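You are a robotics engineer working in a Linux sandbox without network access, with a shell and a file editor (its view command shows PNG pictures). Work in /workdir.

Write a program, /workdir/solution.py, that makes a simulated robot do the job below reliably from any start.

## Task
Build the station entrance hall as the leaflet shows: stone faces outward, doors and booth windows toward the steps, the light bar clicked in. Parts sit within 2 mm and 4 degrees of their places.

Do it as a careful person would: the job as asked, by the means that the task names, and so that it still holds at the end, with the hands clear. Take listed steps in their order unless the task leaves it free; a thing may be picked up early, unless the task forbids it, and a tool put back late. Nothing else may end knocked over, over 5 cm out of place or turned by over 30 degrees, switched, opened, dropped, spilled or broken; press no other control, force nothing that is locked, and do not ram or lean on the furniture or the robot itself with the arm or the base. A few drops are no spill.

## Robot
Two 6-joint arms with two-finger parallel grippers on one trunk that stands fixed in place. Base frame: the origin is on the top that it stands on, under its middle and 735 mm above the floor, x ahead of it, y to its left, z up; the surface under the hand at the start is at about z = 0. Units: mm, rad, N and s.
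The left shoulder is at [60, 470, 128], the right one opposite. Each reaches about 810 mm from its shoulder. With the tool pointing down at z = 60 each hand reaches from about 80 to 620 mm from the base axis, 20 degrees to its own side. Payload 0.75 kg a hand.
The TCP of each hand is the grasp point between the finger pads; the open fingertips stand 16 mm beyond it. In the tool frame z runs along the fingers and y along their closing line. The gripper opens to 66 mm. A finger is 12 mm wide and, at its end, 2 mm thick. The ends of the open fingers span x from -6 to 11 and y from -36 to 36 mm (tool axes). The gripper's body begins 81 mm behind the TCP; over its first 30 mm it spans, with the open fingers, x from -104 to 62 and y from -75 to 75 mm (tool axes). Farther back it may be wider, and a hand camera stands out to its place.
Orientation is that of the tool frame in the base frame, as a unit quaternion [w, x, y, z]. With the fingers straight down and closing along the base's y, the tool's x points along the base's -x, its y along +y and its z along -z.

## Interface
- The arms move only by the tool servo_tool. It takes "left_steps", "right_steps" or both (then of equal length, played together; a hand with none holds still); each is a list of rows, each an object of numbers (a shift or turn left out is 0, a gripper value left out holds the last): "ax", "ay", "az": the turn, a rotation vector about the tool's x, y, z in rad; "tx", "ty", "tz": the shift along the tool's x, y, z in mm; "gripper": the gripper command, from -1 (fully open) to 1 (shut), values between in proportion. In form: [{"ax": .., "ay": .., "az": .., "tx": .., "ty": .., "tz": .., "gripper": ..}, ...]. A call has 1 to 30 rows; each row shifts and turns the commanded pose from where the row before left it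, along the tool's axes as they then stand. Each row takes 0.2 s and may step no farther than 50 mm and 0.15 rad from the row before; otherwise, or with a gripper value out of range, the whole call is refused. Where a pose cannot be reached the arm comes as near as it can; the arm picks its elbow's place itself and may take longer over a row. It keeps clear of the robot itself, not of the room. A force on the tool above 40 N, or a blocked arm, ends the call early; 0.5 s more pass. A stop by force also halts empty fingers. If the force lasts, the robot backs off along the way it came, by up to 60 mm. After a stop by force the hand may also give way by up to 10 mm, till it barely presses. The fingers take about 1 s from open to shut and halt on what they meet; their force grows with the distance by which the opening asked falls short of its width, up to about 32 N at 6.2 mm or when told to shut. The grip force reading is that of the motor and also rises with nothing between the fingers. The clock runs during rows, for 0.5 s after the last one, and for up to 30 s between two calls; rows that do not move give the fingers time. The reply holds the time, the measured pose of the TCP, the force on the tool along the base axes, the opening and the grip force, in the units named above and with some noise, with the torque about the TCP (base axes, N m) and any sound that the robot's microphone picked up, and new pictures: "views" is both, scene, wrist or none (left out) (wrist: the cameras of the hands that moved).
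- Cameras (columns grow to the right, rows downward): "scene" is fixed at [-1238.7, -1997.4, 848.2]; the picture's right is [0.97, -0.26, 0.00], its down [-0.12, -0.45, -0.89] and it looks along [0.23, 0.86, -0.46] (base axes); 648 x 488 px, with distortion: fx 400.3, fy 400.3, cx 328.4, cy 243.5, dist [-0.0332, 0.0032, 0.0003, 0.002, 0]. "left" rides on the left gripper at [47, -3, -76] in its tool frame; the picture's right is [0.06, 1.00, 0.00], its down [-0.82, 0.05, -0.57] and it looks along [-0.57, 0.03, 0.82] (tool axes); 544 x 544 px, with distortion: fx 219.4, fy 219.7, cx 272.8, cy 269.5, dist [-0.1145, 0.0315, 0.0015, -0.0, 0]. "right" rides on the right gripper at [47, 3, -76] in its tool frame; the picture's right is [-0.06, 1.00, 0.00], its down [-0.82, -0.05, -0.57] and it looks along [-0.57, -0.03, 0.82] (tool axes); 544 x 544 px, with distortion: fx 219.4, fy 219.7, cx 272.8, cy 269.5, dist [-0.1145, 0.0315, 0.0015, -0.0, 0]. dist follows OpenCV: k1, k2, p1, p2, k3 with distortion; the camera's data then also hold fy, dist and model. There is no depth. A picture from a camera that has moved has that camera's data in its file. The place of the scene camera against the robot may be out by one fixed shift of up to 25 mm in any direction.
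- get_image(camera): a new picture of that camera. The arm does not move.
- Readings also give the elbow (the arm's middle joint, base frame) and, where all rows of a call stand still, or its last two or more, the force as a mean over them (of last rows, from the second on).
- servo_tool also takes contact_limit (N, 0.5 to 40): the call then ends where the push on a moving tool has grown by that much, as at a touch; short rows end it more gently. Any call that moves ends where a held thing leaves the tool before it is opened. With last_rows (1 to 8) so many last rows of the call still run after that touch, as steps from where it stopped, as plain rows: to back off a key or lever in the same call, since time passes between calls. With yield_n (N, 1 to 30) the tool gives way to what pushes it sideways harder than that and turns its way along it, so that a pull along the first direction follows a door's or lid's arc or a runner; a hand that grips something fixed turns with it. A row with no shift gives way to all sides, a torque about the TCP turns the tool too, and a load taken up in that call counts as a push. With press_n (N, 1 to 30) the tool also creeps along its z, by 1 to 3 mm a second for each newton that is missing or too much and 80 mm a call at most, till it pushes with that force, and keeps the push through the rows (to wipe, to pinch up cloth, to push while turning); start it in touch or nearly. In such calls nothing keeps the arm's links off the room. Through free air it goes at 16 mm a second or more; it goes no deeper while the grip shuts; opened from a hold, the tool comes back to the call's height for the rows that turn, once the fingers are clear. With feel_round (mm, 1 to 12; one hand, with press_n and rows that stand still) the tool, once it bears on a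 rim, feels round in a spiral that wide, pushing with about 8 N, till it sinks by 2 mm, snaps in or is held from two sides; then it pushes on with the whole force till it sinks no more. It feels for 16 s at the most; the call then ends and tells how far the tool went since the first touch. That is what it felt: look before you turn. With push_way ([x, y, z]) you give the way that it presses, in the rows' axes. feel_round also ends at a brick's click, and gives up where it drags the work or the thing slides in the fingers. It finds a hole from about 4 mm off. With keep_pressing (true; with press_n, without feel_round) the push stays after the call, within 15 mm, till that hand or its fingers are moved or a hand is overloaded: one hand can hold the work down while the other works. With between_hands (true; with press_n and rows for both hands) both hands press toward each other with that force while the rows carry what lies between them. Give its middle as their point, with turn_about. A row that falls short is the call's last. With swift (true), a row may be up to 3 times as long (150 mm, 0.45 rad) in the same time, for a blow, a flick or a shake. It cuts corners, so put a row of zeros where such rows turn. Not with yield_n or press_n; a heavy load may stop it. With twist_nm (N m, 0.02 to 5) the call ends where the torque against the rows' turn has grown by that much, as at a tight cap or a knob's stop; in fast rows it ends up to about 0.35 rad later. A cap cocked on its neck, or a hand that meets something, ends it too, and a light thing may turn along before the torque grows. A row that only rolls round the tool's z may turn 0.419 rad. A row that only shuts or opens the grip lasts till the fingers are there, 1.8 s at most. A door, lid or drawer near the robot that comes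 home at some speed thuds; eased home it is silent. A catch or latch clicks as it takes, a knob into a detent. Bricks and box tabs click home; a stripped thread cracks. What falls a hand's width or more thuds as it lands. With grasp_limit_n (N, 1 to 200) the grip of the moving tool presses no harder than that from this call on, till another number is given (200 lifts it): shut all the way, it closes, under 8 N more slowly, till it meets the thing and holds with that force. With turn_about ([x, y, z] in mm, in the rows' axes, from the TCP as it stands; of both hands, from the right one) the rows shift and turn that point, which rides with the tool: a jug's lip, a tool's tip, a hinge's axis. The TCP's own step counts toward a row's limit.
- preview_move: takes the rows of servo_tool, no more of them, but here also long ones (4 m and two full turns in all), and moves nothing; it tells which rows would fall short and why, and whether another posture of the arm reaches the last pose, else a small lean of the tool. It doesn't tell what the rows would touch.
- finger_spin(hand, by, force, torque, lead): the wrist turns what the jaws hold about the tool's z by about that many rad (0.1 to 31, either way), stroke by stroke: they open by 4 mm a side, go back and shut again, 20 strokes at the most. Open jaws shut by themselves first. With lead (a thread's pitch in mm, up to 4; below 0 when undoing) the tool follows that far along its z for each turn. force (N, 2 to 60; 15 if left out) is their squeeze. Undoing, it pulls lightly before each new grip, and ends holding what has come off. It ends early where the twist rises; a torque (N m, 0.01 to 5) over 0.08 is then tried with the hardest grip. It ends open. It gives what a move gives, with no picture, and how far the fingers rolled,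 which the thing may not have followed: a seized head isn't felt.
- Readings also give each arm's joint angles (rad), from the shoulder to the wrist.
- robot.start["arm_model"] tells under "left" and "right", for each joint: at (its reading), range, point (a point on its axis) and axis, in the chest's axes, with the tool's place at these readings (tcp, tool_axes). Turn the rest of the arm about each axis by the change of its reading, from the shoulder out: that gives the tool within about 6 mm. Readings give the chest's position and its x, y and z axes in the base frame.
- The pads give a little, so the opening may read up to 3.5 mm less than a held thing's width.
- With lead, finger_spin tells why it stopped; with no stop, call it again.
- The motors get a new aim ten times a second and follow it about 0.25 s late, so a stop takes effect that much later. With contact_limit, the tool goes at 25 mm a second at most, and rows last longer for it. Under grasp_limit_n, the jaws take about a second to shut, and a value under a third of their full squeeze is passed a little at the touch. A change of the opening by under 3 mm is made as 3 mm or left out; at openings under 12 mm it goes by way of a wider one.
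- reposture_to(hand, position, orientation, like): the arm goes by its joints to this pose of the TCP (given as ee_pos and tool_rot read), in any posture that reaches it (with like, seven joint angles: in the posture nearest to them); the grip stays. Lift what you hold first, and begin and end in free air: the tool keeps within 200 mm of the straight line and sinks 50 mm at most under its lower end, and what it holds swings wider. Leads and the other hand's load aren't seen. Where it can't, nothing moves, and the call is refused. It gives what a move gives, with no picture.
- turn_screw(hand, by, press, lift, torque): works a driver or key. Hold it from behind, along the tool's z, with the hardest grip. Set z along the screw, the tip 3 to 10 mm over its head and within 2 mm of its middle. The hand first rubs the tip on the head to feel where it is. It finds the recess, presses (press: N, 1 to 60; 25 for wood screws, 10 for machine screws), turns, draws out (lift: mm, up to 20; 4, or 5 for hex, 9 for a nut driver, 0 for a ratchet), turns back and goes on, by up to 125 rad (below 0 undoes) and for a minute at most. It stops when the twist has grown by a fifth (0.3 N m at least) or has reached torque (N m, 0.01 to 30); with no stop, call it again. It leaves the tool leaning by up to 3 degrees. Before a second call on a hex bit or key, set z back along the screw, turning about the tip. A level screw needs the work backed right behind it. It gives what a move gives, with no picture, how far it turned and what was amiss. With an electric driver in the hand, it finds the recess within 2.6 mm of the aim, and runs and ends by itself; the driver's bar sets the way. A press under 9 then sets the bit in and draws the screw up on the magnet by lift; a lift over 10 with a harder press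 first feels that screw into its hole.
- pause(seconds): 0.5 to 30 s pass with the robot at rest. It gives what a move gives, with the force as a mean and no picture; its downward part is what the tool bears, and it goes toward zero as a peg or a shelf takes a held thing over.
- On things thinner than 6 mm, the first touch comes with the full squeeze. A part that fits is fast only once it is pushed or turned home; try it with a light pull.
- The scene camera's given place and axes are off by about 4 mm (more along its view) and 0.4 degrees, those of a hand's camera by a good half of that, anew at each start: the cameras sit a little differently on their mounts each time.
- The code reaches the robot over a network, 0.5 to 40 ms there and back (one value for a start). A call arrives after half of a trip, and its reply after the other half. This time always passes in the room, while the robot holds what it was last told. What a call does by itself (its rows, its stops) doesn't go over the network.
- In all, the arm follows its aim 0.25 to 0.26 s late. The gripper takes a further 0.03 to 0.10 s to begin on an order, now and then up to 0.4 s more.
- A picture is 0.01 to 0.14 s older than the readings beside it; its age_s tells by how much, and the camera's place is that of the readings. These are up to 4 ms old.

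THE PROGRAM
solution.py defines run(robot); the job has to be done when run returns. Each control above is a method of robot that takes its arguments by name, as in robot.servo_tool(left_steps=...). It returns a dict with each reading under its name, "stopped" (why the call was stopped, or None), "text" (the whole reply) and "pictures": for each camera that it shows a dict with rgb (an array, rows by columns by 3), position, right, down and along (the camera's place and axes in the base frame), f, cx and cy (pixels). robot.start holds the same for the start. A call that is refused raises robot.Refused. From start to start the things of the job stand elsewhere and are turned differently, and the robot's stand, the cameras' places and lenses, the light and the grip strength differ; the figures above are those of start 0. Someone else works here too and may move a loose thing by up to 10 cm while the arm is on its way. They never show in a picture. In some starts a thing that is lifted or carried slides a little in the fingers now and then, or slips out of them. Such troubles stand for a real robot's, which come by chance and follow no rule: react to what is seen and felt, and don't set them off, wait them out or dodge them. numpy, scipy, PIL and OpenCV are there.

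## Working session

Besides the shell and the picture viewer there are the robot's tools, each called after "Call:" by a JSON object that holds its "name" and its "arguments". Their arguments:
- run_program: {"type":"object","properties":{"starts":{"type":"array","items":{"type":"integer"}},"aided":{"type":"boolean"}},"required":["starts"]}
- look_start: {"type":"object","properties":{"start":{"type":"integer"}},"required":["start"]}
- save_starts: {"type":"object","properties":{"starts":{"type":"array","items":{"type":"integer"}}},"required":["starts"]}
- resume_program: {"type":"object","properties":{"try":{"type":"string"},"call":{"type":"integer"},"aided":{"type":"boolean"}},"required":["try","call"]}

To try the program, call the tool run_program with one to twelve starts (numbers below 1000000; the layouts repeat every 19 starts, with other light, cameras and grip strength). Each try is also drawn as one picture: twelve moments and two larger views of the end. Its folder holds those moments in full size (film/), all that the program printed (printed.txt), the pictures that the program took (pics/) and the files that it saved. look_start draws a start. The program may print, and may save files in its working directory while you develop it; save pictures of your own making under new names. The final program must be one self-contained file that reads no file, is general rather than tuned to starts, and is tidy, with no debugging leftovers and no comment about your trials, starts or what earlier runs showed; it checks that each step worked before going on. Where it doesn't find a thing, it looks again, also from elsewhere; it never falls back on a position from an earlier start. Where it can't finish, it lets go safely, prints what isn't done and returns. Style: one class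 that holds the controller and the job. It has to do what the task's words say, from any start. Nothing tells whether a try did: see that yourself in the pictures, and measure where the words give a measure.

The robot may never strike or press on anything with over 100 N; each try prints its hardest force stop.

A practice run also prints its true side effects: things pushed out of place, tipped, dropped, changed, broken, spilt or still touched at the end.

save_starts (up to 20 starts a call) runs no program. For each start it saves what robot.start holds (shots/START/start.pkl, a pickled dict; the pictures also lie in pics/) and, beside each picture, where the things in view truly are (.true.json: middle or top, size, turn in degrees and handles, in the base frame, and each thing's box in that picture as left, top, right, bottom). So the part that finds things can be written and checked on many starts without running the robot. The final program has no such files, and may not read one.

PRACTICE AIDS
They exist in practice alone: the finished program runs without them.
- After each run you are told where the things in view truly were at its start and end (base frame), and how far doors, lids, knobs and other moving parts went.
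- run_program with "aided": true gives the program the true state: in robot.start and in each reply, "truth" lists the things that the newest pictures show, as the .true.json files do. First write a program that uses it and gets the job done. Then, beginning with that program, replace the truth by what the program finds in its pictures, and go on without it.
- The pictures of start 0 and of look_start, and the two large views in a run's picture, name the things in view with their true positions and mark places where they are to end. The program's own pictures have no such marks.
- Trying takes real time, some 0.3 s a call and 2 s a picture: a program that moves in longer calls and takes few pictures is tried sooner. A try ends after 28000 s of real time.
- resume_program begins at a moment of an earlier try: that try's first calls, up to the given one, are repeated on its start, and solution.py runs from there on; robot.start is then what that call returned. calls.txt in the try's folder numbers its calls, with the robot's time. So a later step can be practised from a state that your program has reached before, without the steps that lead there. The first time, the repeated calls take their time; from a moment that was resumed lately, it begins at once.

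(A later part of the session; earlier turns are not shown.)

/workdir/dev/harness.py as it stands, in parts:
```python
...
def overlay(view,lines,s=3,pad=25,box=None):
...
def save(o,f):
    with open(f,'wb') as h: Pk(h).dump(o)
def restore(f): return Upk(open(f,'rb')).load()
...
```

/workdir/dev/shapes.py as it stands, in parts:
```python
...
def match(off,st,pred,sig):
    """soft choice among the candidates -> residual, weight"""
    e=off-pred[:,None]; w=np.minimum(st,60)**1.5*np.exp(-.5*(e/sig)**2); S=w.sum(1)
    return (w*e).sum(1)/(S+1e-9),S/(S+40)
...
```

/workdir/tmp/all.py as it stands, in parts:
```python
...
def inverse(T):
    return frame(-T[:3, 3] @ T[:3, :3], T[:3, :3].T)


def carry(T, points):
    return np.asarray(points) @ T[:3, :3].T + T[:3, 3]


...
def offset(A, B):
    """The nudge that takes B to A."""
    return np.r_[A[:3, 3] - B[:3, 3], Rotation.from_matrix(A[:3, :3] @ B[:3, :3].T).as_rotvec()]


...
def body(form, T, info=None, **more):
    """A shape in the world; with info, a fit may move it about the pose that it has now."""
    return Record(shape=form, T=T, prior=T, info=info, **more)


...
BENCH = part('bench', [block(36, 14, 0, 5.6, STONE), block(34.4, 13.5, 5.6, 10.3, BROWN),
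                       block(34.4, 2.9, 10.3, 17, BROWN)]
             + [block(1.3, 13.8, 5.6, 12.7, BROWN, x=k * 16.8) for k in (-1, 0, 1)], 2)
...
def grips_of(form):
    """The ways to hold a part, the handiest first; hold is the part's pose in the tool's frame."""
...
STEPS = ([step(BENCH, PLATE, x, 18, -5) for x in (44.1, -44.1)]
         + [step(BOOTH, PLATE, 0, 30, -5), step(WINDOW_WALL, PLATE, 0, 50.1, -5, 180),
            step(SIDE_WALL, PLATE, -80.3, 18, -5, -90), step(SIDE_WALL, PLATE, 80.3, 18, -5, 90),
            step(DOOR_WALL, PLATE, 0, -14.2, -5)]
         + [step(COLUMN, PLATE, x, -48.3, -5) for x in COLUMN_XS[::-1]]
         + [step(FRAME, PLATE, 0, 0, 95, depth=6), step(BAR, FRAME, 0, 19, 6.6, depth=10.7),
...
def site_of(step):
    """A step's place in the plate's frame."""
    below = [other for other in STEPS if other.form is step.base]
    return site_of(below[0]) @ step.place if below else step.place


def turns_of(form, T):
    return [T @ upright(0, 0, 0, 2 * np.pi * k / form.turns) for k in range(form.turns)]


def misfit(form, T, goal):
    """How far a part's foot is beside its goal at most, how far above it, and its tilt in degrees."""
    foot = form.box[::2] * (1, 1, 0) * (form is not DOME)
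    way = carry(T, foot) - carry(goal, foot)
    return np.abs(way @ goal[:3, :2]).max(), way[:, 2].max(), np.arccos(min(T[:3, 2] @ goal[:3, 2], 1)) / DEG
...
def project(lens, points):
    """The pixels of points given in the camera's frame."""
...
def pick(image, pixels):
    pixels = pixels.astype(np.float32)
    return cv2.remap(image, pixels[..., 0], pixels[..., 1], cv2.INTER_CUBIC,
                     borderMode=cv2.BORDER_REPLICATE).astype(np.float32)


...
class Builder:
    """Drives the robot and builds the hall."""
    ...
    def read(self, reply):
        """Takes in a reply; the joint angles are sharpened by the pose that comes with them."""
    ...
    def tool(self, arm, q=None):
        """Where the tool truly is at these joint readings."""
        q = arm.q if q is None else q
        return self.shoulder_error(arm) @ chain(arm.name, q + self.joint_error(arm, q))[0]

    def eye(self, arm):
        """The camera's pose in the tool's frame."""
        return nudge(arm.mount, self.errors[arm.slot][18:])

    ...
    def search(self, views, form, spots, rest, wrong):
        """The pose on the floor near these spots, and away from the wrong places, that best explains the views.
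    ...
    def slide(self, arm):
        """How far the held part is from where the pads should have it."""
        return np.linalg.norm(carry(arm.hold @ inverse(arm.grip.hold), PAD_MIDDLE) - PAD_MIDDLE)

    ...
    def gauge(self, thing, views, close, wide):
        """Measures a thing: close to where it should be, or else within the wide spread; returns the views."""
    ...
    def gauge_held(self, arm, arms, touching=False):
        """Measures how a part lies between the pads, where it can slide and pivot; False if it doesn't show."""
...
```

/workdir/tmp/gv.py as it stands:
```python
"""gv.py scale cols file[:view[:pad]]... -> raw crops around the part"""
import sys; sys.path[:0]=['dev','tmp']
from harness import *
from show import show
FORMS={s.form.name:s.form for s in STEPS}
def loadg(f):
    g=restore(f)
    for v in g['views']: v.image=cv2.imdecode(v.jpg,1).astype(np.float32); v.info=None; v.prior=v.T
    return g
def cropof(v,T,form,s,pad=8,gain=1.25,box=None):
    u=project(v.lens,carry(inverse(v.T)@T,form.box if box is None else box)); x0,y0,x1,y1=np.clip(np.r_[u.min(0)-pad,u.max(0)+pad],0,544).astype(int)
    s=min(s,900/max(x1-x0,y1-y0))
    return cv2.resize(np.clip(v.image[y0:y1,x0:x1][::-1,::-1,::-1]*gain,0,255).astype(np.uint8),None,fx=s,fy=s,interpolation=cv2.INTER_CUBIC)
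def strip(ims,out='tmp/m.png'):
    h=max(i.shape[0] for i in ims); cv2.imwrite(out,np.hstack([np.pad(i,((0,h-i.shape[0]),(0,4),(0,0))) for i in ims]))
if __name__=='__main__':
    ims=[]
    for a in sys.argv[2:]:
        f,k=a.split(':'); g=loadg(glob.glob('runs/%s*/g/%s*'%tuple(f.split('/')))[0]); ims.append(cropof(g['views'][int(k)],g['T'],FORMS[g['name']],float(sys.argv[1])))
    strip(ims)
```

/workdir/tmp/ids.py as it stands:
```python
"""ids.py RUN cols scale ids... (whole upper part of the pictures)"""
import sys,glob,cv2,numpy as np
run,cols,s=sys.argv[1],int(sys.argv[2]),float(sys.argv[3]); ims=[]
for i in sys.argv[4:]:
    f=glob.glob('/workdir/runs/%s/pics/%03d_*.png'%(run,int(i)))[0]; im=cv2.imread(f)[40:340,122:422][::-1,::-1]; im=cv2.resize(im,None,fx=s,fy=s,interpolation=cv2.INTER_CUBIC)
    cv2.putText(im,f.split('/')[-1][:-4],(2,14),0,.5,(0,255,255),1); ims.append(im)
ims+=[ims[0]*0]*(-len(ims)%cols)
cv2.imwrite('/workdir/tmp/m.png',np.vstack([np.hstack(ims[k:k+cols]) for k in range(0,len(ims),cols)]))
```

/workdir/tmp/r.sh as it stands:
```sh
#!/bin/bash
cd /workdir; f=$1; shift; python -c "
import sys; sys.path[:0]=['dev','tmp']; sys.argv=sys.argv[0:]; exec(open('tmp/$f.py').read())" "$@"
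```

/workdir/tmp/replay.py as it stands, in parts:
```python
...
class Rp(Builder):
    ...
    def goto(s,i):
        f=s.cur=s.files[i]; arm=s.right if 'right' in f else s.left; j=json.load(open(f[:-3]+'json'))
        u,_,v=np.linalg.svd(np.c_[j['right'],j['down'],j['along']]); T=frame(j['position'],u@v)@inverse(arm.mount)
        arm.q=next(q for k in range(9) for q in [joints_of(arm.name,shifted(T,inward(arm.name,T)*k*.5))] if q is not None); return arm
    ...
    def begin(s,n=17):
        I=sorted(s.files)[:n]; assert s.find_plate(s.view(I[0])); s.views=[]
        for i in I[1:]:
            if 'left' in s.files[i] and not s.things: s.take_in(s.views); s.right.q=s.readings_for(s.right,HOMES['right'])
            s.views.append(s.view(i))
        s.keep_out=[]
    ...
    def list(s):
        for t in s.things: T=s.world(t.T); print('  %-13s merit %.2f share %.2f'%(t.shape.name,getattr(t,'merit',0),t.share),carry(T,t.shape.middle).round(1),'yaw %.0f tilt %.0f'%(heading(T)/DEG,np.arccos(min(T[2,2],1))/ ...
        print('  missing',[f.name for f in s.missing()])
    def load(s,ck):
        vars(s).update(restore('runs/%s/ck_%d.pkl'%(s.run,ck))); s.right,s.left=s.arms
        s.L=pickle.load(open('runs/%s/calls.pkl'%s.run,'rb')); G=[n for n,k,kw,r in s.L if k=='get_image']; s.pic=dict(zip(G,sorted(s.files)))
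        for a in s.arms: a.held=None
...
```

```bash
cd /workdir; cat > tmp/t2.py <<'E'
from replay import *
r=Rp('046_start112'); vars(r).update(restore('tmp/r112.pkl')); r.right,r.left=r.arms; r.views=[]
for i,(a,q,T,info) in enumerate(r.fixes): r.fixes[i]=(r.right if a.name=='right' else r.left,q,T,info)
b=min([t for t in r.things if t.shape is BENCH],key=lambda t:-t.T[1,3]); arm=r.right
goal=r.plate.T@STEPS[0].place
r.goto(171); arm.opening=33.5
grip=min([g for g in grips_of(BENCH) if g.cost<.1],key=lambda g:np.linalg.norm(offset(r.tool(arm)@g.hold,goal)[3:]))
arm.held,arm.hold,arm.grip=b,grip.hold,grip; arm.seen=inverse(r.eye(arm))@arm.hold
ims=[]
def gh(i,j,touch):
    r.goto(j); r.goto(i); b.T=r.tool(arm)@arm.hold
    class Q: pass
    snap=r.snap
    def sn(a): r.cur=r.files[i if a is r.right else j]; return snap(a)
    r.snap=sn
    g0=r.gauge
    def ga(thing,views,c,w):
        T=thing.T; V=g0(thing,views,c,w); tries,q=r.trials
        for t,g in zip(tries,q): print('    %s share %.2f n %d g %.1f'%('*' if t.views is V else ' ',t.share,t.count,g),s6(offset(t.T,goal)))
        best=[t for t in tries if t.views is V][0]
        ims.append(np.hstack([cv2.resize(overlay(v,best.lines,6,box=np.r_[u-35,u+35]),(320,320)) for v in V for u in [project(v.lens,carry(inverse(v.T)@T,BENCH.middle))]]))
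        print('    cams',[(round(v.share,2),int(v.count)) for v in views])
        return V
    r.gauge=ga
    print(i,'prior',s6(offset(b.T,goal))); ok=r.gauge_held(arm,r.arms,touch); print('   ->',ok,s6(offset(b.T,goal)),np.round(misfit(BENCH,b.T,goal),1),'slide %.1f'%r.slide(arm))
    r.snap=snap; r.gauge=g0
for i,t in ((171,0),(175,0),(184,1),(189,0),(196,1),(200,0),(208,0),(215,0)): gh(i,i+1,t)
cv2.imwrite('tmp/m.png',np.vstack([np.hstack(ims[k:k+2]) for k in range(0,8,2)]))
E
time bash tmp/r.sh t2
```

```text
171 prior [-6.7 1.9 22.7 | 0.7 1.1 -0.2]
    * share 0.46 n 67 g 1.2 [-5.5 2.0 22.6 | 0.7 1.8 -0.4]
      share 0.44 n 70 g 1.3 [-6.1 2.0 23.2 | 0.6 3.4 -0.3]
      share 0.49 n 62 g 1.3 [-4.7 1.8 21.5 | 1.0 0.1 -0.2]
    cams [(np.float64(0.86), 266), (np.float64(0.8), 233)]
   -> True [-5.5 2.0 22.6 | 0.7 1.8 -0.4] [ 5.6 23.   1.9] slide 1.3
175 prior [-1.5 -1.4 8.2 | -0.3 1.0 0.0]
    * share 0.44 n 66 g 1.3 [-1.2 -1.0 8.1 | -0.3 0.3 0.1]
      share 0.45 n 66 g 1.3 [-1.0 -1.0 7.7 | -0.3 0.3 0.2]
      share 0.45 n 63 g 1.2 [-0.3 -1.2 6.5 | -0.4 -0.5 0.2]
    cams [(np.float64(0.86), 265), (np.float64(0.78), 228)]
   -> True [-1.2 -1.0 8.1 | -0.3 0.3 0.1] [1.2 8.2 0.5] slide 1.4
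184 prior [0.6 1.0 0.2 | 0.2 0.2 -0.1]
    * share 0.32 n 58 g 1.0 [-1.2 0.2 1.9 | 0.2 1.9 -0.3]
      share 0.39 n 67 g 0.8 [-3.4 0.2 5.9 | 0.1 2.6 -0.1]
      share 0.35 n 56 g 0.9 [2.8 0.3 -4.3 | 0.5 -1.7 -0.1]
    cams [(np.float64(0.83), 258), (np.float64(0.79), 220)]
   -> True [-1.2 0.2 1.9 | 0.2 1.9 -0.3] [1.3 2.2 1.9] slide 1.6
189 prior [-0.8 0.2 4.3 | 0.0 -0.2 -0.1]
      share 0.33 n 60 g 1.1 [-0.2 0.2 3.5 | -0.0 -1.6 -0.0]
      share 0.39 n 70 g 1.2 [0.8 0.2 1.9 | 0.1 -1.9 -0.1]
    * share 0.40 n 56 g 1.2 [2.0 -0.3 0.1 | -2.5 -3.3 -1.3]
    cams [(np.float64(0.86), 275), (np.float64(0.78), 222)]
   -> True [2.0 -0.3 0.1 | -2.5 -3.3 -1.3] [2.4 1.3 4.2] slide 3.3
196 prior [1.6 -0.1 -2.2 | -2.5 -1.5 -1.3]
    * share 0.40 n 56 g 0.9 [2.0 0.3 -2.7 | 0.0 -0.9 -0.1]
      share 0.45 n 60 g 0.9 [-3.3 0.2 5.6 | -0.1 2.5 0.0]
      share 0.39 n 55 g 1.0 [2.9 0.2 -4.4 | -0.6 -1.6 -0.3]
    cams [(np.float64(0.85), 256), (np.float64(0.77), 221)]
   -> True [2.0 0.3 -2.7 | 0.0 -0.9 -0.1] [ 2.  -2.6  0.9] slide 4.0
200 prior [2.2 0.4 -1.4 | -0.1 -3.0 -0.1]
    * share 0.40 n 58 g 1.2 [1.8 0.3 -0.8 | -0.1 -2.7 -0.1]
      share 0.37 n 71 g 0.9 [-4.6 0.4 8.7 | -0.1 0.9 -0.1]
      share 0.39 n 56 g 1.1 [2.4 0.2 -1.7 | -0.7 -3.6 0.1]
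    cams [(np.float64(0.85), 283), (np.float64(0.79), 221)]
   -> True [1.8 0.3 -0.8 | -0.1 -2.7 -0.1] [ 1.8 -0.4  2.7] slide 3.2
208 prior [3.8 1.0 -1.9 | -0.2 -3.5 -0.0]
    * share 0.35 n 55 g 1.2 [2.0 0.5 -1.9 | -0.1 -3.0 -0.1]
      share 0.43 n 62 g 0.9 [-3.2 0.1 5.4 | -0.4 0.3 -0.0]
      share 0.36 n 52 g 1.1 [2.8 0.2 -2.8 | -0.7 -4.3 0.4]
    cams [(np.float64(0.85), 285), (np.float64(0.78), 221)]
   -> True [2.0 0.5 -1.9 | -0.1 -3.0 -0.1] [ 2.  -1.5  3. ] slide 2.3
215 prior [18.3 0.6 6.7 | 1.4 -4.9 -0.8]
    * share 0.48 n 68 g 1.6 [19.1 2.6 6.2 | 1.5 -3.9 -0.8]
      share 0.48 n 65 g 1.5 [18.6 2.5 7.2 | 1.5 -4.1 -0.9]
      share 0.42 n 70 g 1.6 [19.1 2.3 5.5 | 1.1 -1.6 -0.6]
    cams [(np.float64(0.07), 294), (np.float64(0.24), 230)]
   -> True [19.1 2.6 6.2 | 1.5 -3.9 -0.8] [19.5  7.1  4.2] slide 3.4
real	0m13.124s
user	0m12.538s
sys	0m0.547s
```

View /workdir/tmp/m.png

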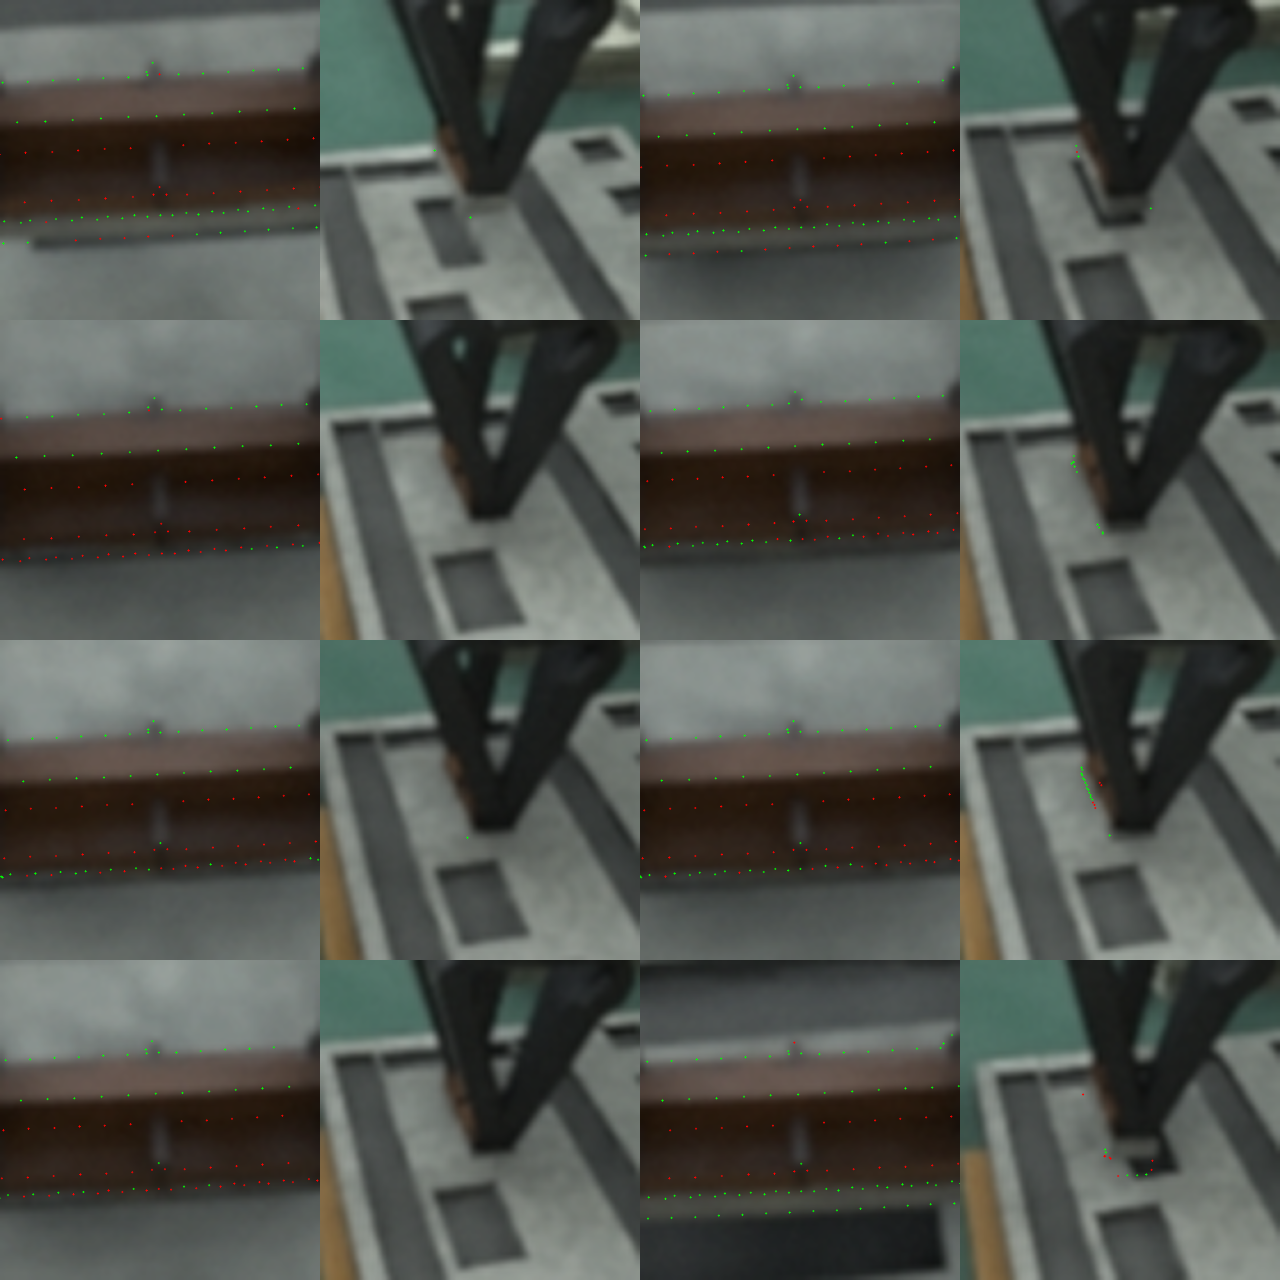

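```bash
cd /workdir
ls runs/046_start113/pics/*.png | xargs -n1 basename | sort -n | sed 's/_right.png/r/;s/_left.png/l/' | tr '\n' ' '; echo; python tmp/seq.py 046_start113 left 500 1200 24 305 -230 65 90
```

```text
000l 000r 000_scene.png 006r 009r 015r 019r 022r 026r 029r 033r 036r 040r 043r 047r 050r 054r 061l 064l 068l 074r 078r 082r 087r 095r 107r 111r 115r 120r 129r 130l 133r 134l 143r 144l 148r 149l 155r 158r 226r 229r 238r 247r 251r 254r 257r 269r 270l 274r 275l 282r 283l 289r 290l 295r 296l 303r 307r 313r 316r 328r 329l 332r 333l 339r 340l 344r 345l 353r 359r 372r 373l 376r 377l 384r 385l 389r 390l 399r 402r 415r 416l 419r 420l 427r 428l 432r 433l 441r 447r 457r 458l 462r 463l 470r 471l 477r 478l 485r 486l 490r 491l 501r 505r 519r 520l 523r 524l 532r 533l 542r 543l 547r 548l 555r 559r 569r 570l 573r 574l 580r 581l 589r 590l 594r 595l 604r 608r 618r 619l 622r 623l 629r 630l 636r 637l 643r 644l 648r 649l 657r 663r 676r 677l 680r 681l 688r 689l 696r 697l 703r 704l 711r 712l 718r 719l 726r 727l 733r 734l 740r 741l 747r 748l 754r 755l 761r 762l 768r 769l 776r 777l 783r 784l 790r 791l 803r 813r 816r 819r 823r 834r 835l 838r 839l 847r 848l 852r 853l 861r 864r 868r 871r 874r 878r 884r 889r 900r 903r 907r 912r 922r 923l 926r 927l 935r 936l 940r 941l 949r 953r 958r 961r 965r 969r 982r 985r 991r 994r 998r 1002r 1007r 1010r 1015r 1018r 1023r 1026r 1032r 1041r 1044r 1049r 1052r 1056r 1060r 1066r 1076r 1080r 1085r 1088r 1092r 1096r 1102r 1111r 1115r 1120r 1123r 1127r 1130r 1136r 1145r 1148r 1153r 1157r 1161r 1164r 1170r 1179r 1182r 1187r 1190r 1194r 1199r 1206r 1216r 1220r 1225r 1228r 1232r 1235r 1241r 1250r 1253r 1259r 1262r 1266r 1269r 1278r 1287r 1290r 1295r 1298r 1302r 1306r 1312r 1322r 1325r 1330r 1333r 1337r 1340r 1346r 
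```

View /workdir/tmp/m.png

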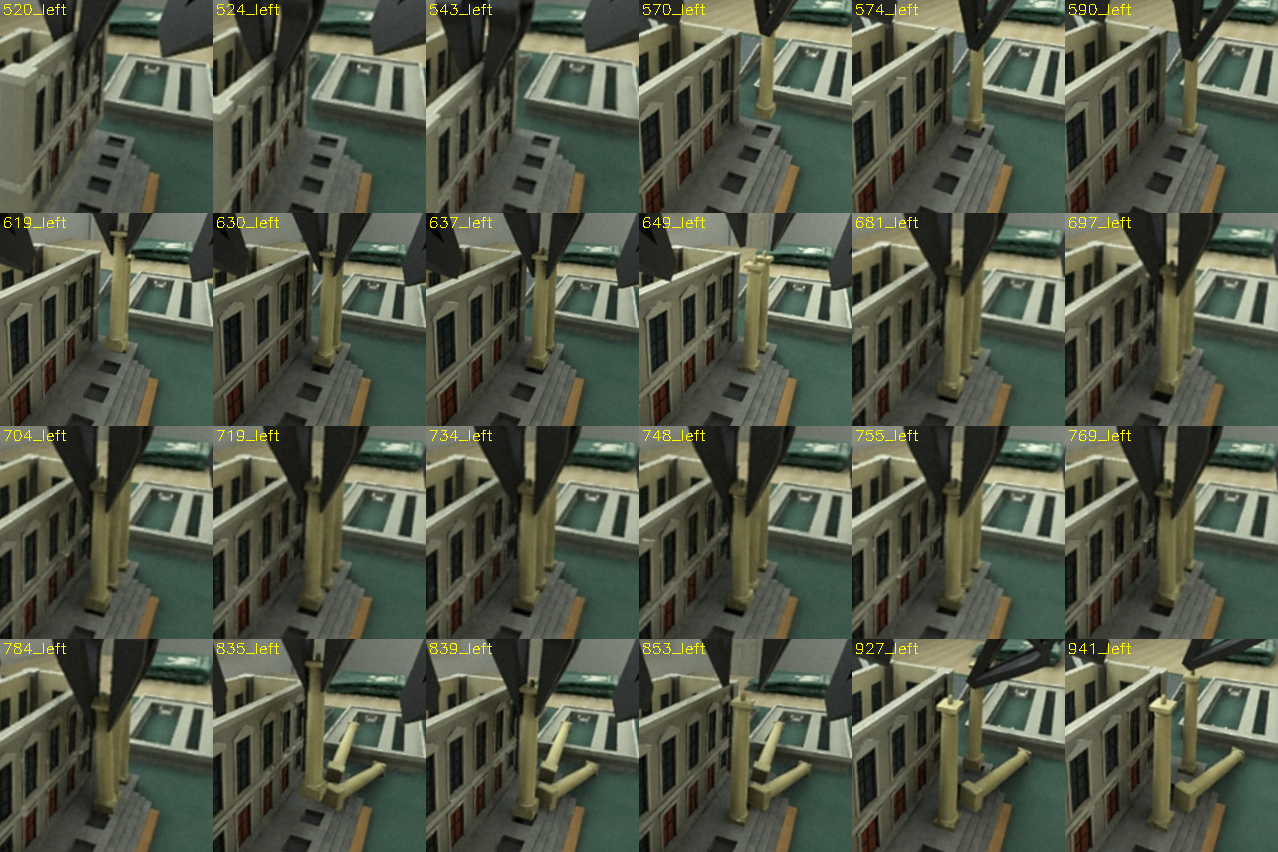

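```bash
cd /workdir; python tmp/ids.py 046_start113 5 0.85 657 663 676 680 688 696 703 711 726 747 768 775 783 790 803 813 816 819 823 834 2>&1 | tail -1; python tmp/ids.py 046_start113 5 0.85 657 663 676 680 688 696 703 711 726 747 768 776 783 790 803 813 816 819 823 834;  python - <<'E'
import json,glob,numpy as np
for i in (676,680,688,696,703,711,718,726,733,740,747,754,761,768,776,783,790,803):
    j=json.load(open(glob.glob('runs/046_start113/pics/%03d_*.json'%i)[0])); print(i,np.round(j['position'],1),np.round(j['along'],3),np.round(j['right'],3))
E
```

```text
IndexError: list index out of range
676 [ 305.9 -260.2  214.5] [ 0.017  0.555 -0.831] [-1.     0.002 -0.019]
680 [ 307.  -256.9  199.3] [ 0.012  0.538 -0.843] [-1.    -0.01  -0.021]
688 [ 307.5 -257.7  199.3] [ 0.022  0.539 -0.842] [-1.    -0.004 -0.029]
696 [ 305.7 -257.5  199.1] [ 0.013  0.528 -0.849] [-1.    -0.012 -0.022]
703 [ 307.8 -256.4  196.3] [ 0.018  0.546 -0.838] [-1.    -0.006 -0.025]
711 [ 305.4 -256.3  195.9] [ 0.013  0.545 -0.838] [-1.    -0.005 -0.019]
718 [ 306.  -256.9  195.9] [ 0.028  0.548 -0.836] [-0.999 -0.004 -0.036]
726 [ 308.2 -256.9  196.6] [ 0.021  0.558 -0.83 ] [-1.    -0.004 -0.028]
733 [ 307.6 -257.5  193.9] [ 0.01   0.543 -0.84 ] [-1.    -0.007 -0.017]
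740 [ 306.2 -257.7  195.7] [ 0.016  0.555 -0.831] [-1.    -0.003 -0.021]
747 [ 306.6 -258.2  191.7] [ 0.01   0.577 -0.816] [-1.    -0.012 -0.021]
754 [ 306.7 -261.5  190.4] [ 0.02   0.588 -0.809] [-1.    -0.008 -0.03 ]
761 [ 305.9 -260.9  189.6] [ 0.013  0.591 -0.806] [-1.    -0.014 -0.027]
768 [ 306.7 -263.2  186.5] [ 0.008  0.627 -0.779] [-1.    -0.009 -0.017]
776 [ 307.  -264.7  188.7] [ 0.007  0.603 -0.797] [-1.    -0.012 -0.018]
783 [ 305.8 -262.   187.5] [ 0.008  0.617 -0.787] [-1.    -0.012 -0.02 ]
790 [ 306.5 -263.7  188.5] [ 0.01   0.599 -0.801] [-1.    -0.01  -0.019]
803 [ 220.8 -163.3  198.5] [ 0.015 -0.661 -0.75 ] [ 0.998 -0.036  0.052]
```

View /workdir/tmp/m.png

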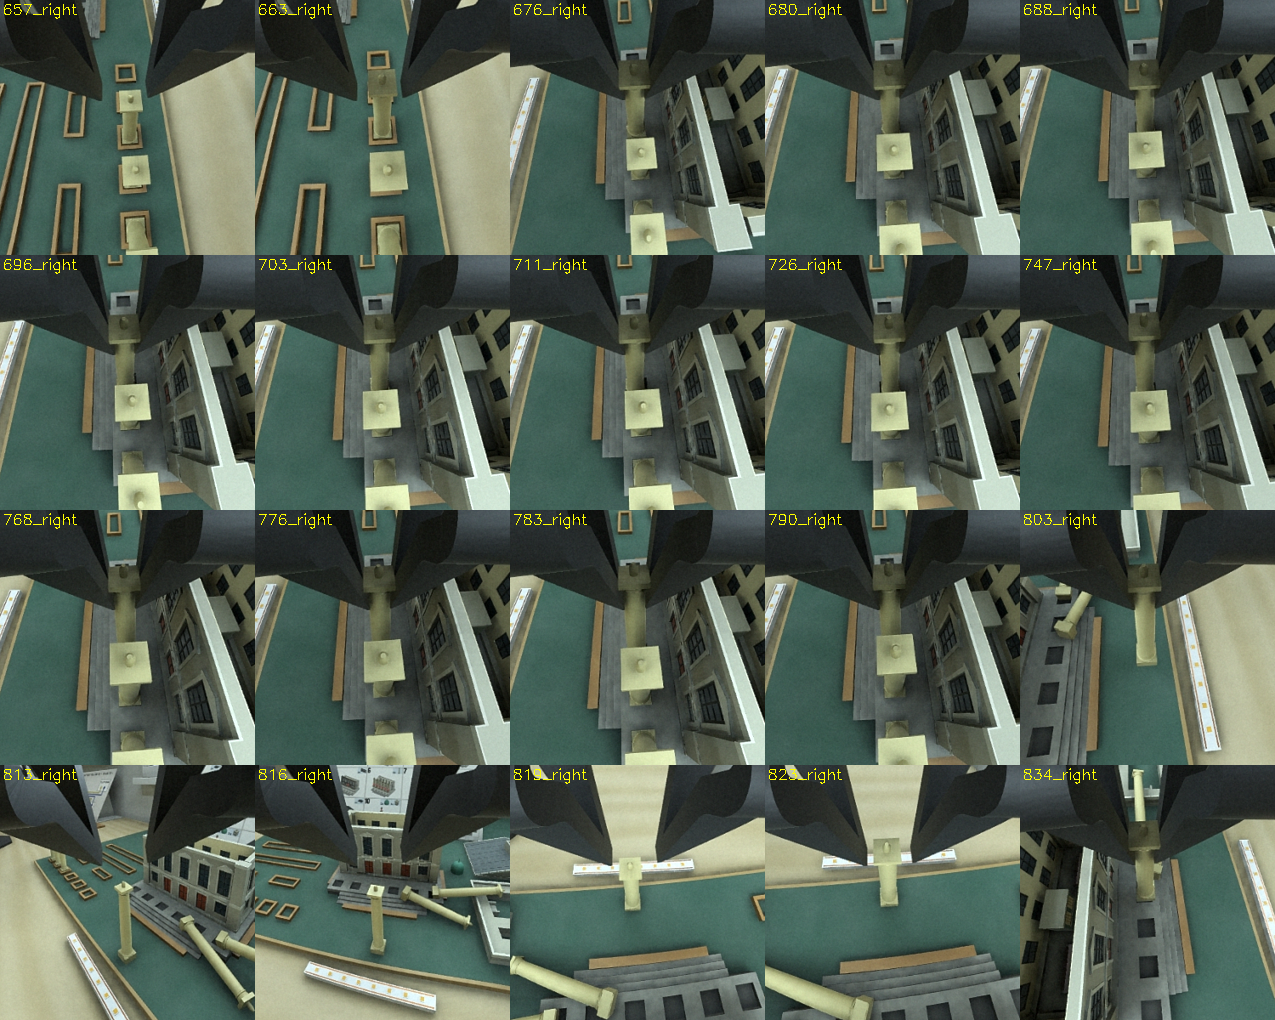

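```bash
cd /workdir
ls runs/046_start116/pics/*.png | xargs -n1 basename | sort -n | sed 's/_right.png/r/;s/_left.png/l/' | tr '\n' ' ' | cut -c 400-; echo; python tmp/seq.py 046_start116 left 560 1200 24 305 -200 65 100
```

```text
326l 333r 334l 340r 341l 345r 346l 354r 359r 371r 372l 375r 376l 386r 387l 392r 393l 401r 405r 414r 415l 418r 419l 426r 427l 432r 433l 440r 444r 456r 457l 460r 461l 467r 468l 474r 475l 480r 481l 489r 494r 503r 504l 507r 508l 515r 516l 520r 521l 531r 537r 546r 547l 550r 551l 558r 559l 563r 564l 572r 577r 589r 590l 593r 594l 600r 601l 605r 606l 615r 619r 631r 632l 635r 636l 641r 642l 645r 646l 653r 654l 658r 659l 665r 668r 672r 675r 680r 684r 689r 692r 697r 700r 706r 709r 714r 717r 722r 725r 731r 734r 739r 742r 745r 748r 754r 757r 761r 764r 772r 783r 786r 791r 794r 799r 803r 810r 821r 824r 829r 832r 837r 842r 848r 858r 861r 866r 869r 873r 877r 887r 
```

View /workdir/tmp/m.png

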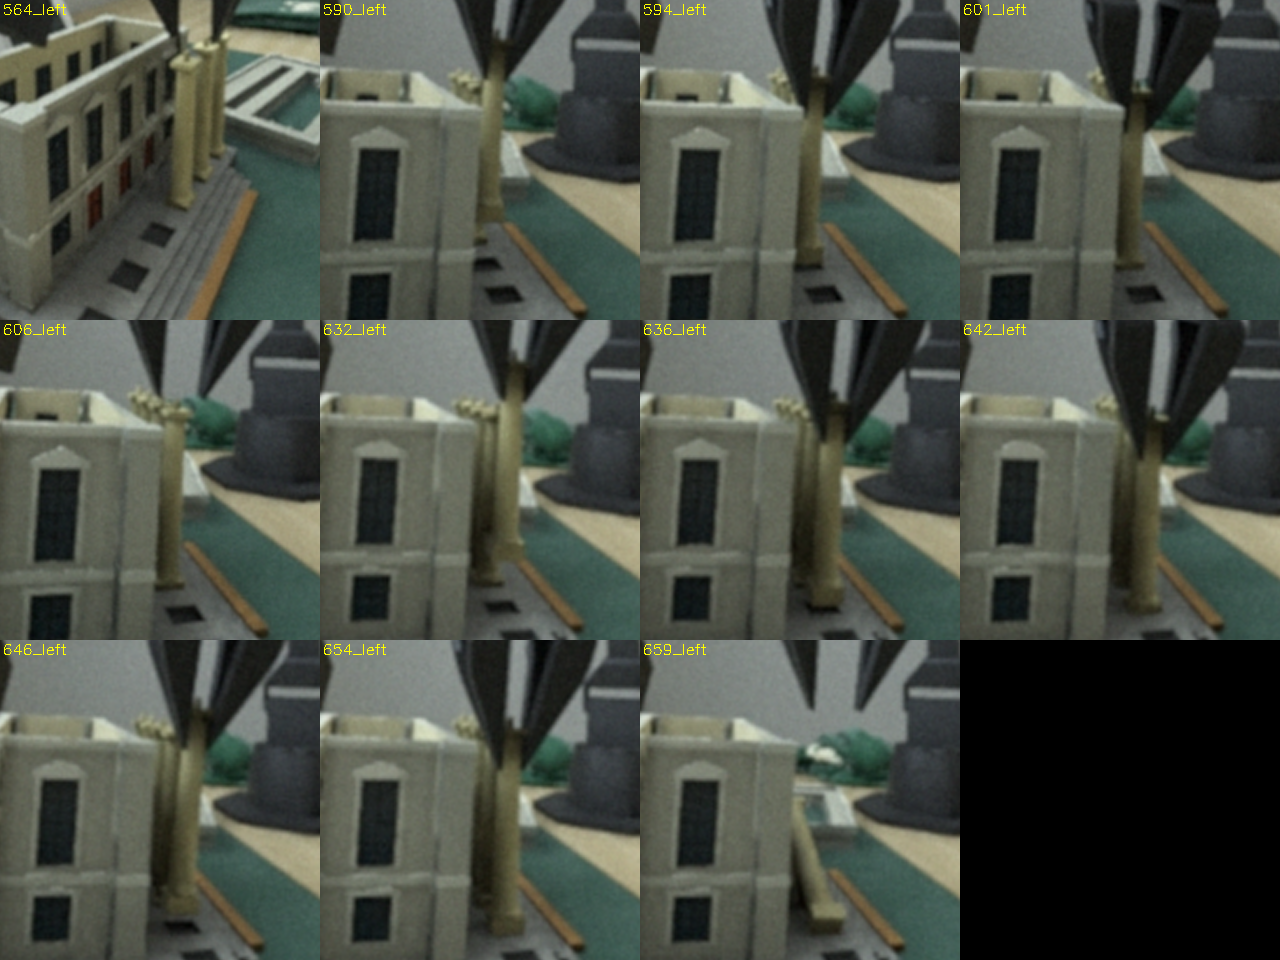

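```bash
cd /workdir
cat > tmp/t3.py <<'E'
import glob,re,pickle,numpy as np,os
from scipy.spatial.transform import Rotation
rows=[]
for d in sorted(glob.glob('runs/04[135]_start*')+glob.glob('runs/034_start*')):
    if not os.path.exists(d+'/calls.pkl'): continue
    L=pickle.load(open(d+'/calls.pkl','rb')); R={n:r for n,k,kw,r in L if 'right_tool_rot' in r}
    txt=open(d+'/log.txt').read()
    for blk in txt.split('=== step')[1:]:
        m=re.match(r' (\d+) (.*)',blk); k=int(m[1])
        if not 7<=k<=12: continue
        parts=blk.split('watch from')
        if len(parts)<2: continue
        p=parts[1].split('take ')[0]
        w=re.match(r' \[(.*?)\]',p)[1].split(); n=int(re.search(r'#(\d+)',p)[1])
        r=R[max(i for i in R if i<=n)]; M=Rotation.from_quat(np.roll(r['right_tool_rot'],-1)).as_matrix()
        rows.append((d[5:],k,np.degrees(np.arctan2(M[1,0],M[0,0])),[float(x) for x in w],p.count('gauge n'),p.count('press'),len(parts)-1))
import collections
G=collections.defaultdict(list)
for r in rows: G[int(round(r[2]/90)*90)%360].append(r)
for a,v in G.items():
    g=np.array([r[4] for r in v]); print('cam side',a,'n',len(v),'gauges mean %.1f'%g.mean(),'>4: %d'%(g>4).sum(),'>6: %d'%(g>6).sum(),'>9: %d'%(g>9).sum(),'press>1: %d'%sum(r[5]>1 for r in v),'steps',np.bincount([r[1]-7 for r in v]))
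for r in rows:
    if r[4]>6: print(r[0],r[1],round(r[2]),r[3:])
E
python tmp/t3.py; cat src/f_plan*
```

```text
cam side 0 n 37 gauges mean 4.4 >4: 6 >6: 3 >9: 0 press>1: 0 steps [37]
cam side 270 n 124 gauges mean 4.4 >4: 32 >6: 7 >9: 0 press>1: 0 steps [ 0 26 30 19 35 14]
cam side 90 n 60 gauges mean 4.4 >4: 15 >6: 3 >9: 0 press>1: 0 steps [ 0 11  7 18  2 22]
cam side 180 n 1 gauges mean 4.0 >4: 0 >6: 0 >9: 0 press>1: 0 steps [0 0 0 0 0 1]
034_start26 10 89 ([-70.0, 183.0, 149.0], 7, 1, 1)
041_start1052 12 -92 ([-124.0, 301.0, 127.0], 8, 1, 1)
041_start65 7 -1 ([-74.0, 223.0, 172.0], 7, 1, 1)
041_start65 8 -91 ([-77.0, 222.0, 176.0], 7, 1, 1)
041_start65 12 -89 ([79.0, 258.0, 114.0], 7, 1, 1)
041_start67 7 -2 ([-75.0, 223.0, 170.0], 9, 1, 1)
041_start71 11 -89 ([77.0, 207.0, 96.0], 7, 1, 1)
043_start82 12 93 ([68.0, 207.0, 96.0], 7, 1, 1)
043_start83 8 -91 ([-75.0, 221.0, 169.0], 7, 1, 1)
045_start91 10 -94 ([-73.0, 221.0, 172.0], 7, 1, 1)
045_start92 9 90 ([-70.0, 182.0, 144.0], 7, 1, 2)
045_start93 9 -90 ([-97.0, 269.0, 208.0], 7, 1, 1)
045_start94 7 3 ([-72.0, 221.0, 174.0], 7, 1, 1)
    # ---- planning

    def limbs(self, arm, q, opening):
        """The hand and the forearm as bodies, at these readings."""
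        B = self.shoulder_error(arm)
        T, points, axes = chain(arm.name, q + self.joint_error(arm, q))
        forearm = frame(points[3], np.c_[np.cross(axes[4], axes[3]), axes[4], axes[3]])
        return hand_bodies(B @ T, opening) + [body(LOWER_ARM, B @ forearm)]

    def obstacles(self, arm, but=None, things=None):
        other = self.other(arm)
        return (self.scenery + self.keep_out + self.limbs(other, other.q, other.opening)
                + [thing for thing in things or self.things if thing is not but and thing is not arm.held])

    def room(self, arm, path, sag=0):
        """The clearance of the arm, and of what it holds even if that slides down by sag, at these readings."""
        clouds = []
        for q in path:
            bodies = self.limbs(arm, q, arm.opening)
            load = carry(bodies[0].T @ arm.hold, arm.held.shape.probes) if arm.held else np.zeros((0, 3))
            clouds.append(np.vstack([cloud(bodies), load, load[::2] - Z * sag]))
        return clearance(np.array(clouds), self.obstacles(arm))

    def leg(self, arm, a, b, margin, sag):
        """Readings from one stop to the next, closer together where it is tight; None if it is too tight.

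        From an end to a stop above it the tool only has to keep its clearance, and if the arm is long enough,
        it rises before it bends aside.
        """
        path = np.linspace(a.q, b.q, int(np.abs(b.q - a.q) @ JOINT_LEVERS / 22) + 2)
        if a.end is b.end:
            rise = a.rise + b.rise
            bend = [self.readings_for(arm, shifted(a.end, rise * (t ** 2.5, t ** 2.5, t)), FULL_RANGE)
                    for t in np.linspace(0, 1, int(np.abs(rise).sum() / 9) + 2)]
            if all(q is not None for q in bend):
                path = np.array(bend[::-1] if a.rise.any() else bend)
        moves = np.abs(np.diff(path, axis=0))
        way = np.r_[0, np.cumsum(moves @ JOINT_LEVERS)] * (a.end is not b.end)
        need = np.minimum(margin, np.minimum(a.room + 0.15 * way, b.room + 0.15 * (way[-1] - way)) - 1.5)
        if len(path) > 3 and (self.room(arm, path[3::6], sag) < need[3::6]).any():
            return None
        room = self.room(arm, path, sag)
        if (room < need).any():
            return None
        times = np.maximum(moves @ JOINT_LEVERS / np.clip(3 * room[1:], 20, 75), moves.max(1) / 0.14)
        times = np.r_[0, np.cumsum(times + 1e-6)]
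        ticks = np.linspace(0, times[-1], int(times[-1]) + 2)[1:]
        return list(np.array([np.interp(ticks, times, joint) for joint in path.T]).T) + [b.q]

    def routes(self, arm, start, goal, margins, sag):
        """Clear ways between two sets of readings, by way of stops above them; roomy and short ones first."""
        ends, legs = [], {}
        for q in (start, goal):
            T = self.tool(arm, q)
            backs = (0, 70, 150) if nearness(T[:3, 3], SHOULDER[arm.name]) > 270 else (0, -40, -100)
            rises = [Z * up + inward(arm.name, T) * back for up, back in product((25, 70, 120, 190), backs)]
            stops = [Record(q=q, rise=0 * Z, end=T)]
            vias = [self.readings_for(arm, shifted(T, rise)) for rise in rises]
            stops += [Record(q=via, rise=rise, end=T) for rise, via in zip(rises, vias)
                      if via is not None and np.abs(via - q).max() < 1.5]
            for stop, room in zip(stops, self.room(arm, [stop.q for stop in stops], sag)):
                stop.room = room
            ends.append([stop for stop in stops if stop.q is q or stop.room > 8])
        ways = [[ends[0][0], a, b, ends[1][0]] for a, b in product(*ends)]
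        ways.sort(key=lambda way: (np.abs(np.diff([stop.q for stop in way], axis=0)) @ JOINT_LEVERS).sum())
        for margin, way in product(margins, ways):
            pairs = {(id(a), id(b), margin): (a, b, margin) for a, b in zip(way, way[1:]) if a is not b}
            for key in sorted(pairs, key=lambda key: key not in legs):
                if key not in legs:
                    legs[key] = self.leg(arm, *pairs[key], sag)
                if legs[key] is None:
                    break
            else:
                yield [q for key in pairs for q in legs[key]]

    def allowed(self, arm, path):
        """Whether the robot finds that this path from here keeps clear of its own body."""
        picks = np.unique((np.linspace(0, 1, 28) ** 1.3 * (len(path) - 1)).round().astype(int))
        poses = [chain(arm.name, path[i] + FRICTION_MIDDLE)[0] for i in picks]
        poses = [shifted(T, inward(arm.name, T) * min(1.5 * i, self.reserve)) for i, T in enumerate(poses)]
        rows = self.rows(arm, poses, 20)
        try:
            return 'every row is in reach' in self.robot.preview_move(**{arm.name + '_steps': rows})['text']
        except self.robot.Refused:
            return True

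    def travel(self, arm, goal, then=()):
        """Takes the arm to these readings by a clear way; False if there is none."""
        demands = [(MARGINS, SAG), ((8, 4), 0)] if arm.held else [(MARGINS, 0)]
        for path in islice((path for demand in demands for path in self.routes(arm, arm.q, goal, *demand)), 3):
            if self.allowed(arm, path + list(then)):
                if self.follow(arm, path):
                    raise Trouble('the arm was stopped on its way: ' + self.reply['stopped'])
                return True
        return False

    def viewpoints(self, arm, target, distances, bearing=None, slants=(0, 20, 40)):
        """Readings from which the hand's camera sees the target, with the camera's place."""
        toward = np.arctan2(*(target - SHOULDER[arm.name])[1::-1])
        for distance, slant, turn in product(distances, slants, (0, -40, 40, -80, 80, -130, 130)):
            R = downward((toward if bearing is None else bearing) + turn * DEG, slant * DEG)
            sight = np.array([0, -0.55, 1]) / np.hypot(0.55, 1)
            T = frame(target - R @ carry(self.eye(arm), sight * distance), R)
            q = self.readings_for(arm, T)
            if q is not None:
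                yield q, carry(T, self.eye(arm)[:3, 3])
```

```bash
cd /workdir; cat >> tmp/replay.py <<'E'
    def keep(s,f): save({k:v for k,v in vars(s).items() if k not in('robot','views','start','reply','snap','gauge')},f)
    def back(s,f):
        vars(s).update(restore(f)); s.right,s.left=s.arms; s.views=[]
    def built(s,n):
        """the first n steps stand in their places; other things of these shapes are dropped"""
        s.things=[t for t in s.things if t.shape in ()] + [t for t in s.things if all(t.shape is not x.form for x in STEPS[:n+1])]
        for st in STEPS[:n]:
            T=s.plate.T@site_of(st); s.things.append(body(st.form,T,done=st,place=T,base=s.plate,doubted=False,racked=False,merit=1,share=1,front=3))
    def hold_at(s,i,k,width,pick=lambda g:g.cost<.1):
        st=STEPS[k]; arm=s.right; s.goto(i); arm.opening=width; goals=turns_of(st.form,s.plate.T@site_of(st))
        grip,s.goal=min([(g,T) for g in grips_of(st.form) if pick(g) for T in goals],key=lambda p:np.linalg.norm(offset(s.tool(arm)@p[0].hold,p[1])[3:]))
        b=body(st.form,s.goal,done=False,racked=False,merit=1,share=1,front=3); s.things.append(b)
        arm.held,arm.hold,arm.grip,arm.width=b,grip.hold,grip,width; arm.seen=inverse(s.eye(arm))@arm.hold; s.ims=[]
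    def gh(s,i,touch,half=None,j=None):
        j=j or i+1; arm=s.right; b=arm.held; goal=s.goal; form=b.shape
        s.goto(j); s.goto(i); b.T=s.tool(arm)@arm.hold
        def sn(a): s.cur=s.files[i if a is s.right else j]; return Builder.snap(s,a)
        def ga(thing,views,c,w):
            T=thing.T; V=Builder.gauge(s,thing,views,c,w); tries,q=s.trials
            for t,g in zip(tries,q): print('    %s share %.2f n %s g %.1f'%('*' if t.views is V else ' ',t.share,[int(v.count) for v in t.views],g),s6(offset(t.T,goal)),'sd',np.sqrt(np.diag(t.spread))[:3].round(1))
            best=[t for t in tries if t.views is V][0]
            def one(v):
                u=project(v.lens,carry(inverse(v.T)@T,form.box)); c=(u.max(0)+u.min(0))/2; h=half or np.ptp(u,axis=0).max()/2+8
                return cv2.resize(overlay(v,best.lines,6,box=np.r_[c-h,c+h]),(426,426),interpolation=cv2.INTER_AREA)
            s.ims+=[one(v) for v in V]; print('    cams',['%.2f/%d'%(v.share,v.count) for v in views]); return V
        s.snap,s.gauge=sn,ga
        print(i,'prior',s6(offset(b.T,goal))); ok=s.gauge_held(arm,s.arms,touch); print('   ->',ok,s6(offset(b.T,goal)),np.round(misfit(form,b.T,goal),1),'slide %.1f'%s.slide(arm))
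        del s.snap,s.gauge
    def sheet(s,ims=None,cols=3):
        ims=list(ims or s.ims); ims+=[ims[0]*0]*(-len(ims)%cols); cv2.imwrite('tmp/m.png',np.vstack([np.hstack(ims[k:k+cols]) for k in range(0,len(ims),cols)]))
E
cat > tmp/t2.py <<'E'
from replay import *
n=sys.argv[1]; r=Rp('046_start'+n); r.begin({'116':17,'113':17}[n]); r.list(); r.built(7)
I=sorted(r.files); lo,hi={'116':(414,565),'113':(519,650)}[n]
r.keep('tmp/r%s.pkl'%n)
E
ls runs/046_start116/pics/*.png | xargs -n1 basename | sort -n | sed 's/_right.png/r/;s/_left.png/l/' | tr '\n' ' ' | cut -c -400; (bash tmp/r.sh t2 116 > tmp/o116.txt &  bash tmp/r.sh t2 113 > tmp/o113.txt; wait); tail -3 tmp/o11[36].txt
```

```text
000l 000r 000_scene.png 006r 009r 013r 016r 020r 023r 027r 030r 034r 037r 041r 044r 048r 051r 058l 061l 065l 071r 075r 080r 083r 095r 106r 109r 114r 117r 130r 131l 134r 135l 141r 142l 146r 147l 153r 158r 163r 167r 176r 177l 180r 181l 188r 189l 197r 198l 202r 203l 210r 213r 218r 222r 234r 235l 239r 240l 246r 247l 251r 252l 260r 264r 279r 280l 283r 284l 292r 293l 297r 298l 307r 311r 321r 322l 325r 3tail: option used in invalid context -- 3
```

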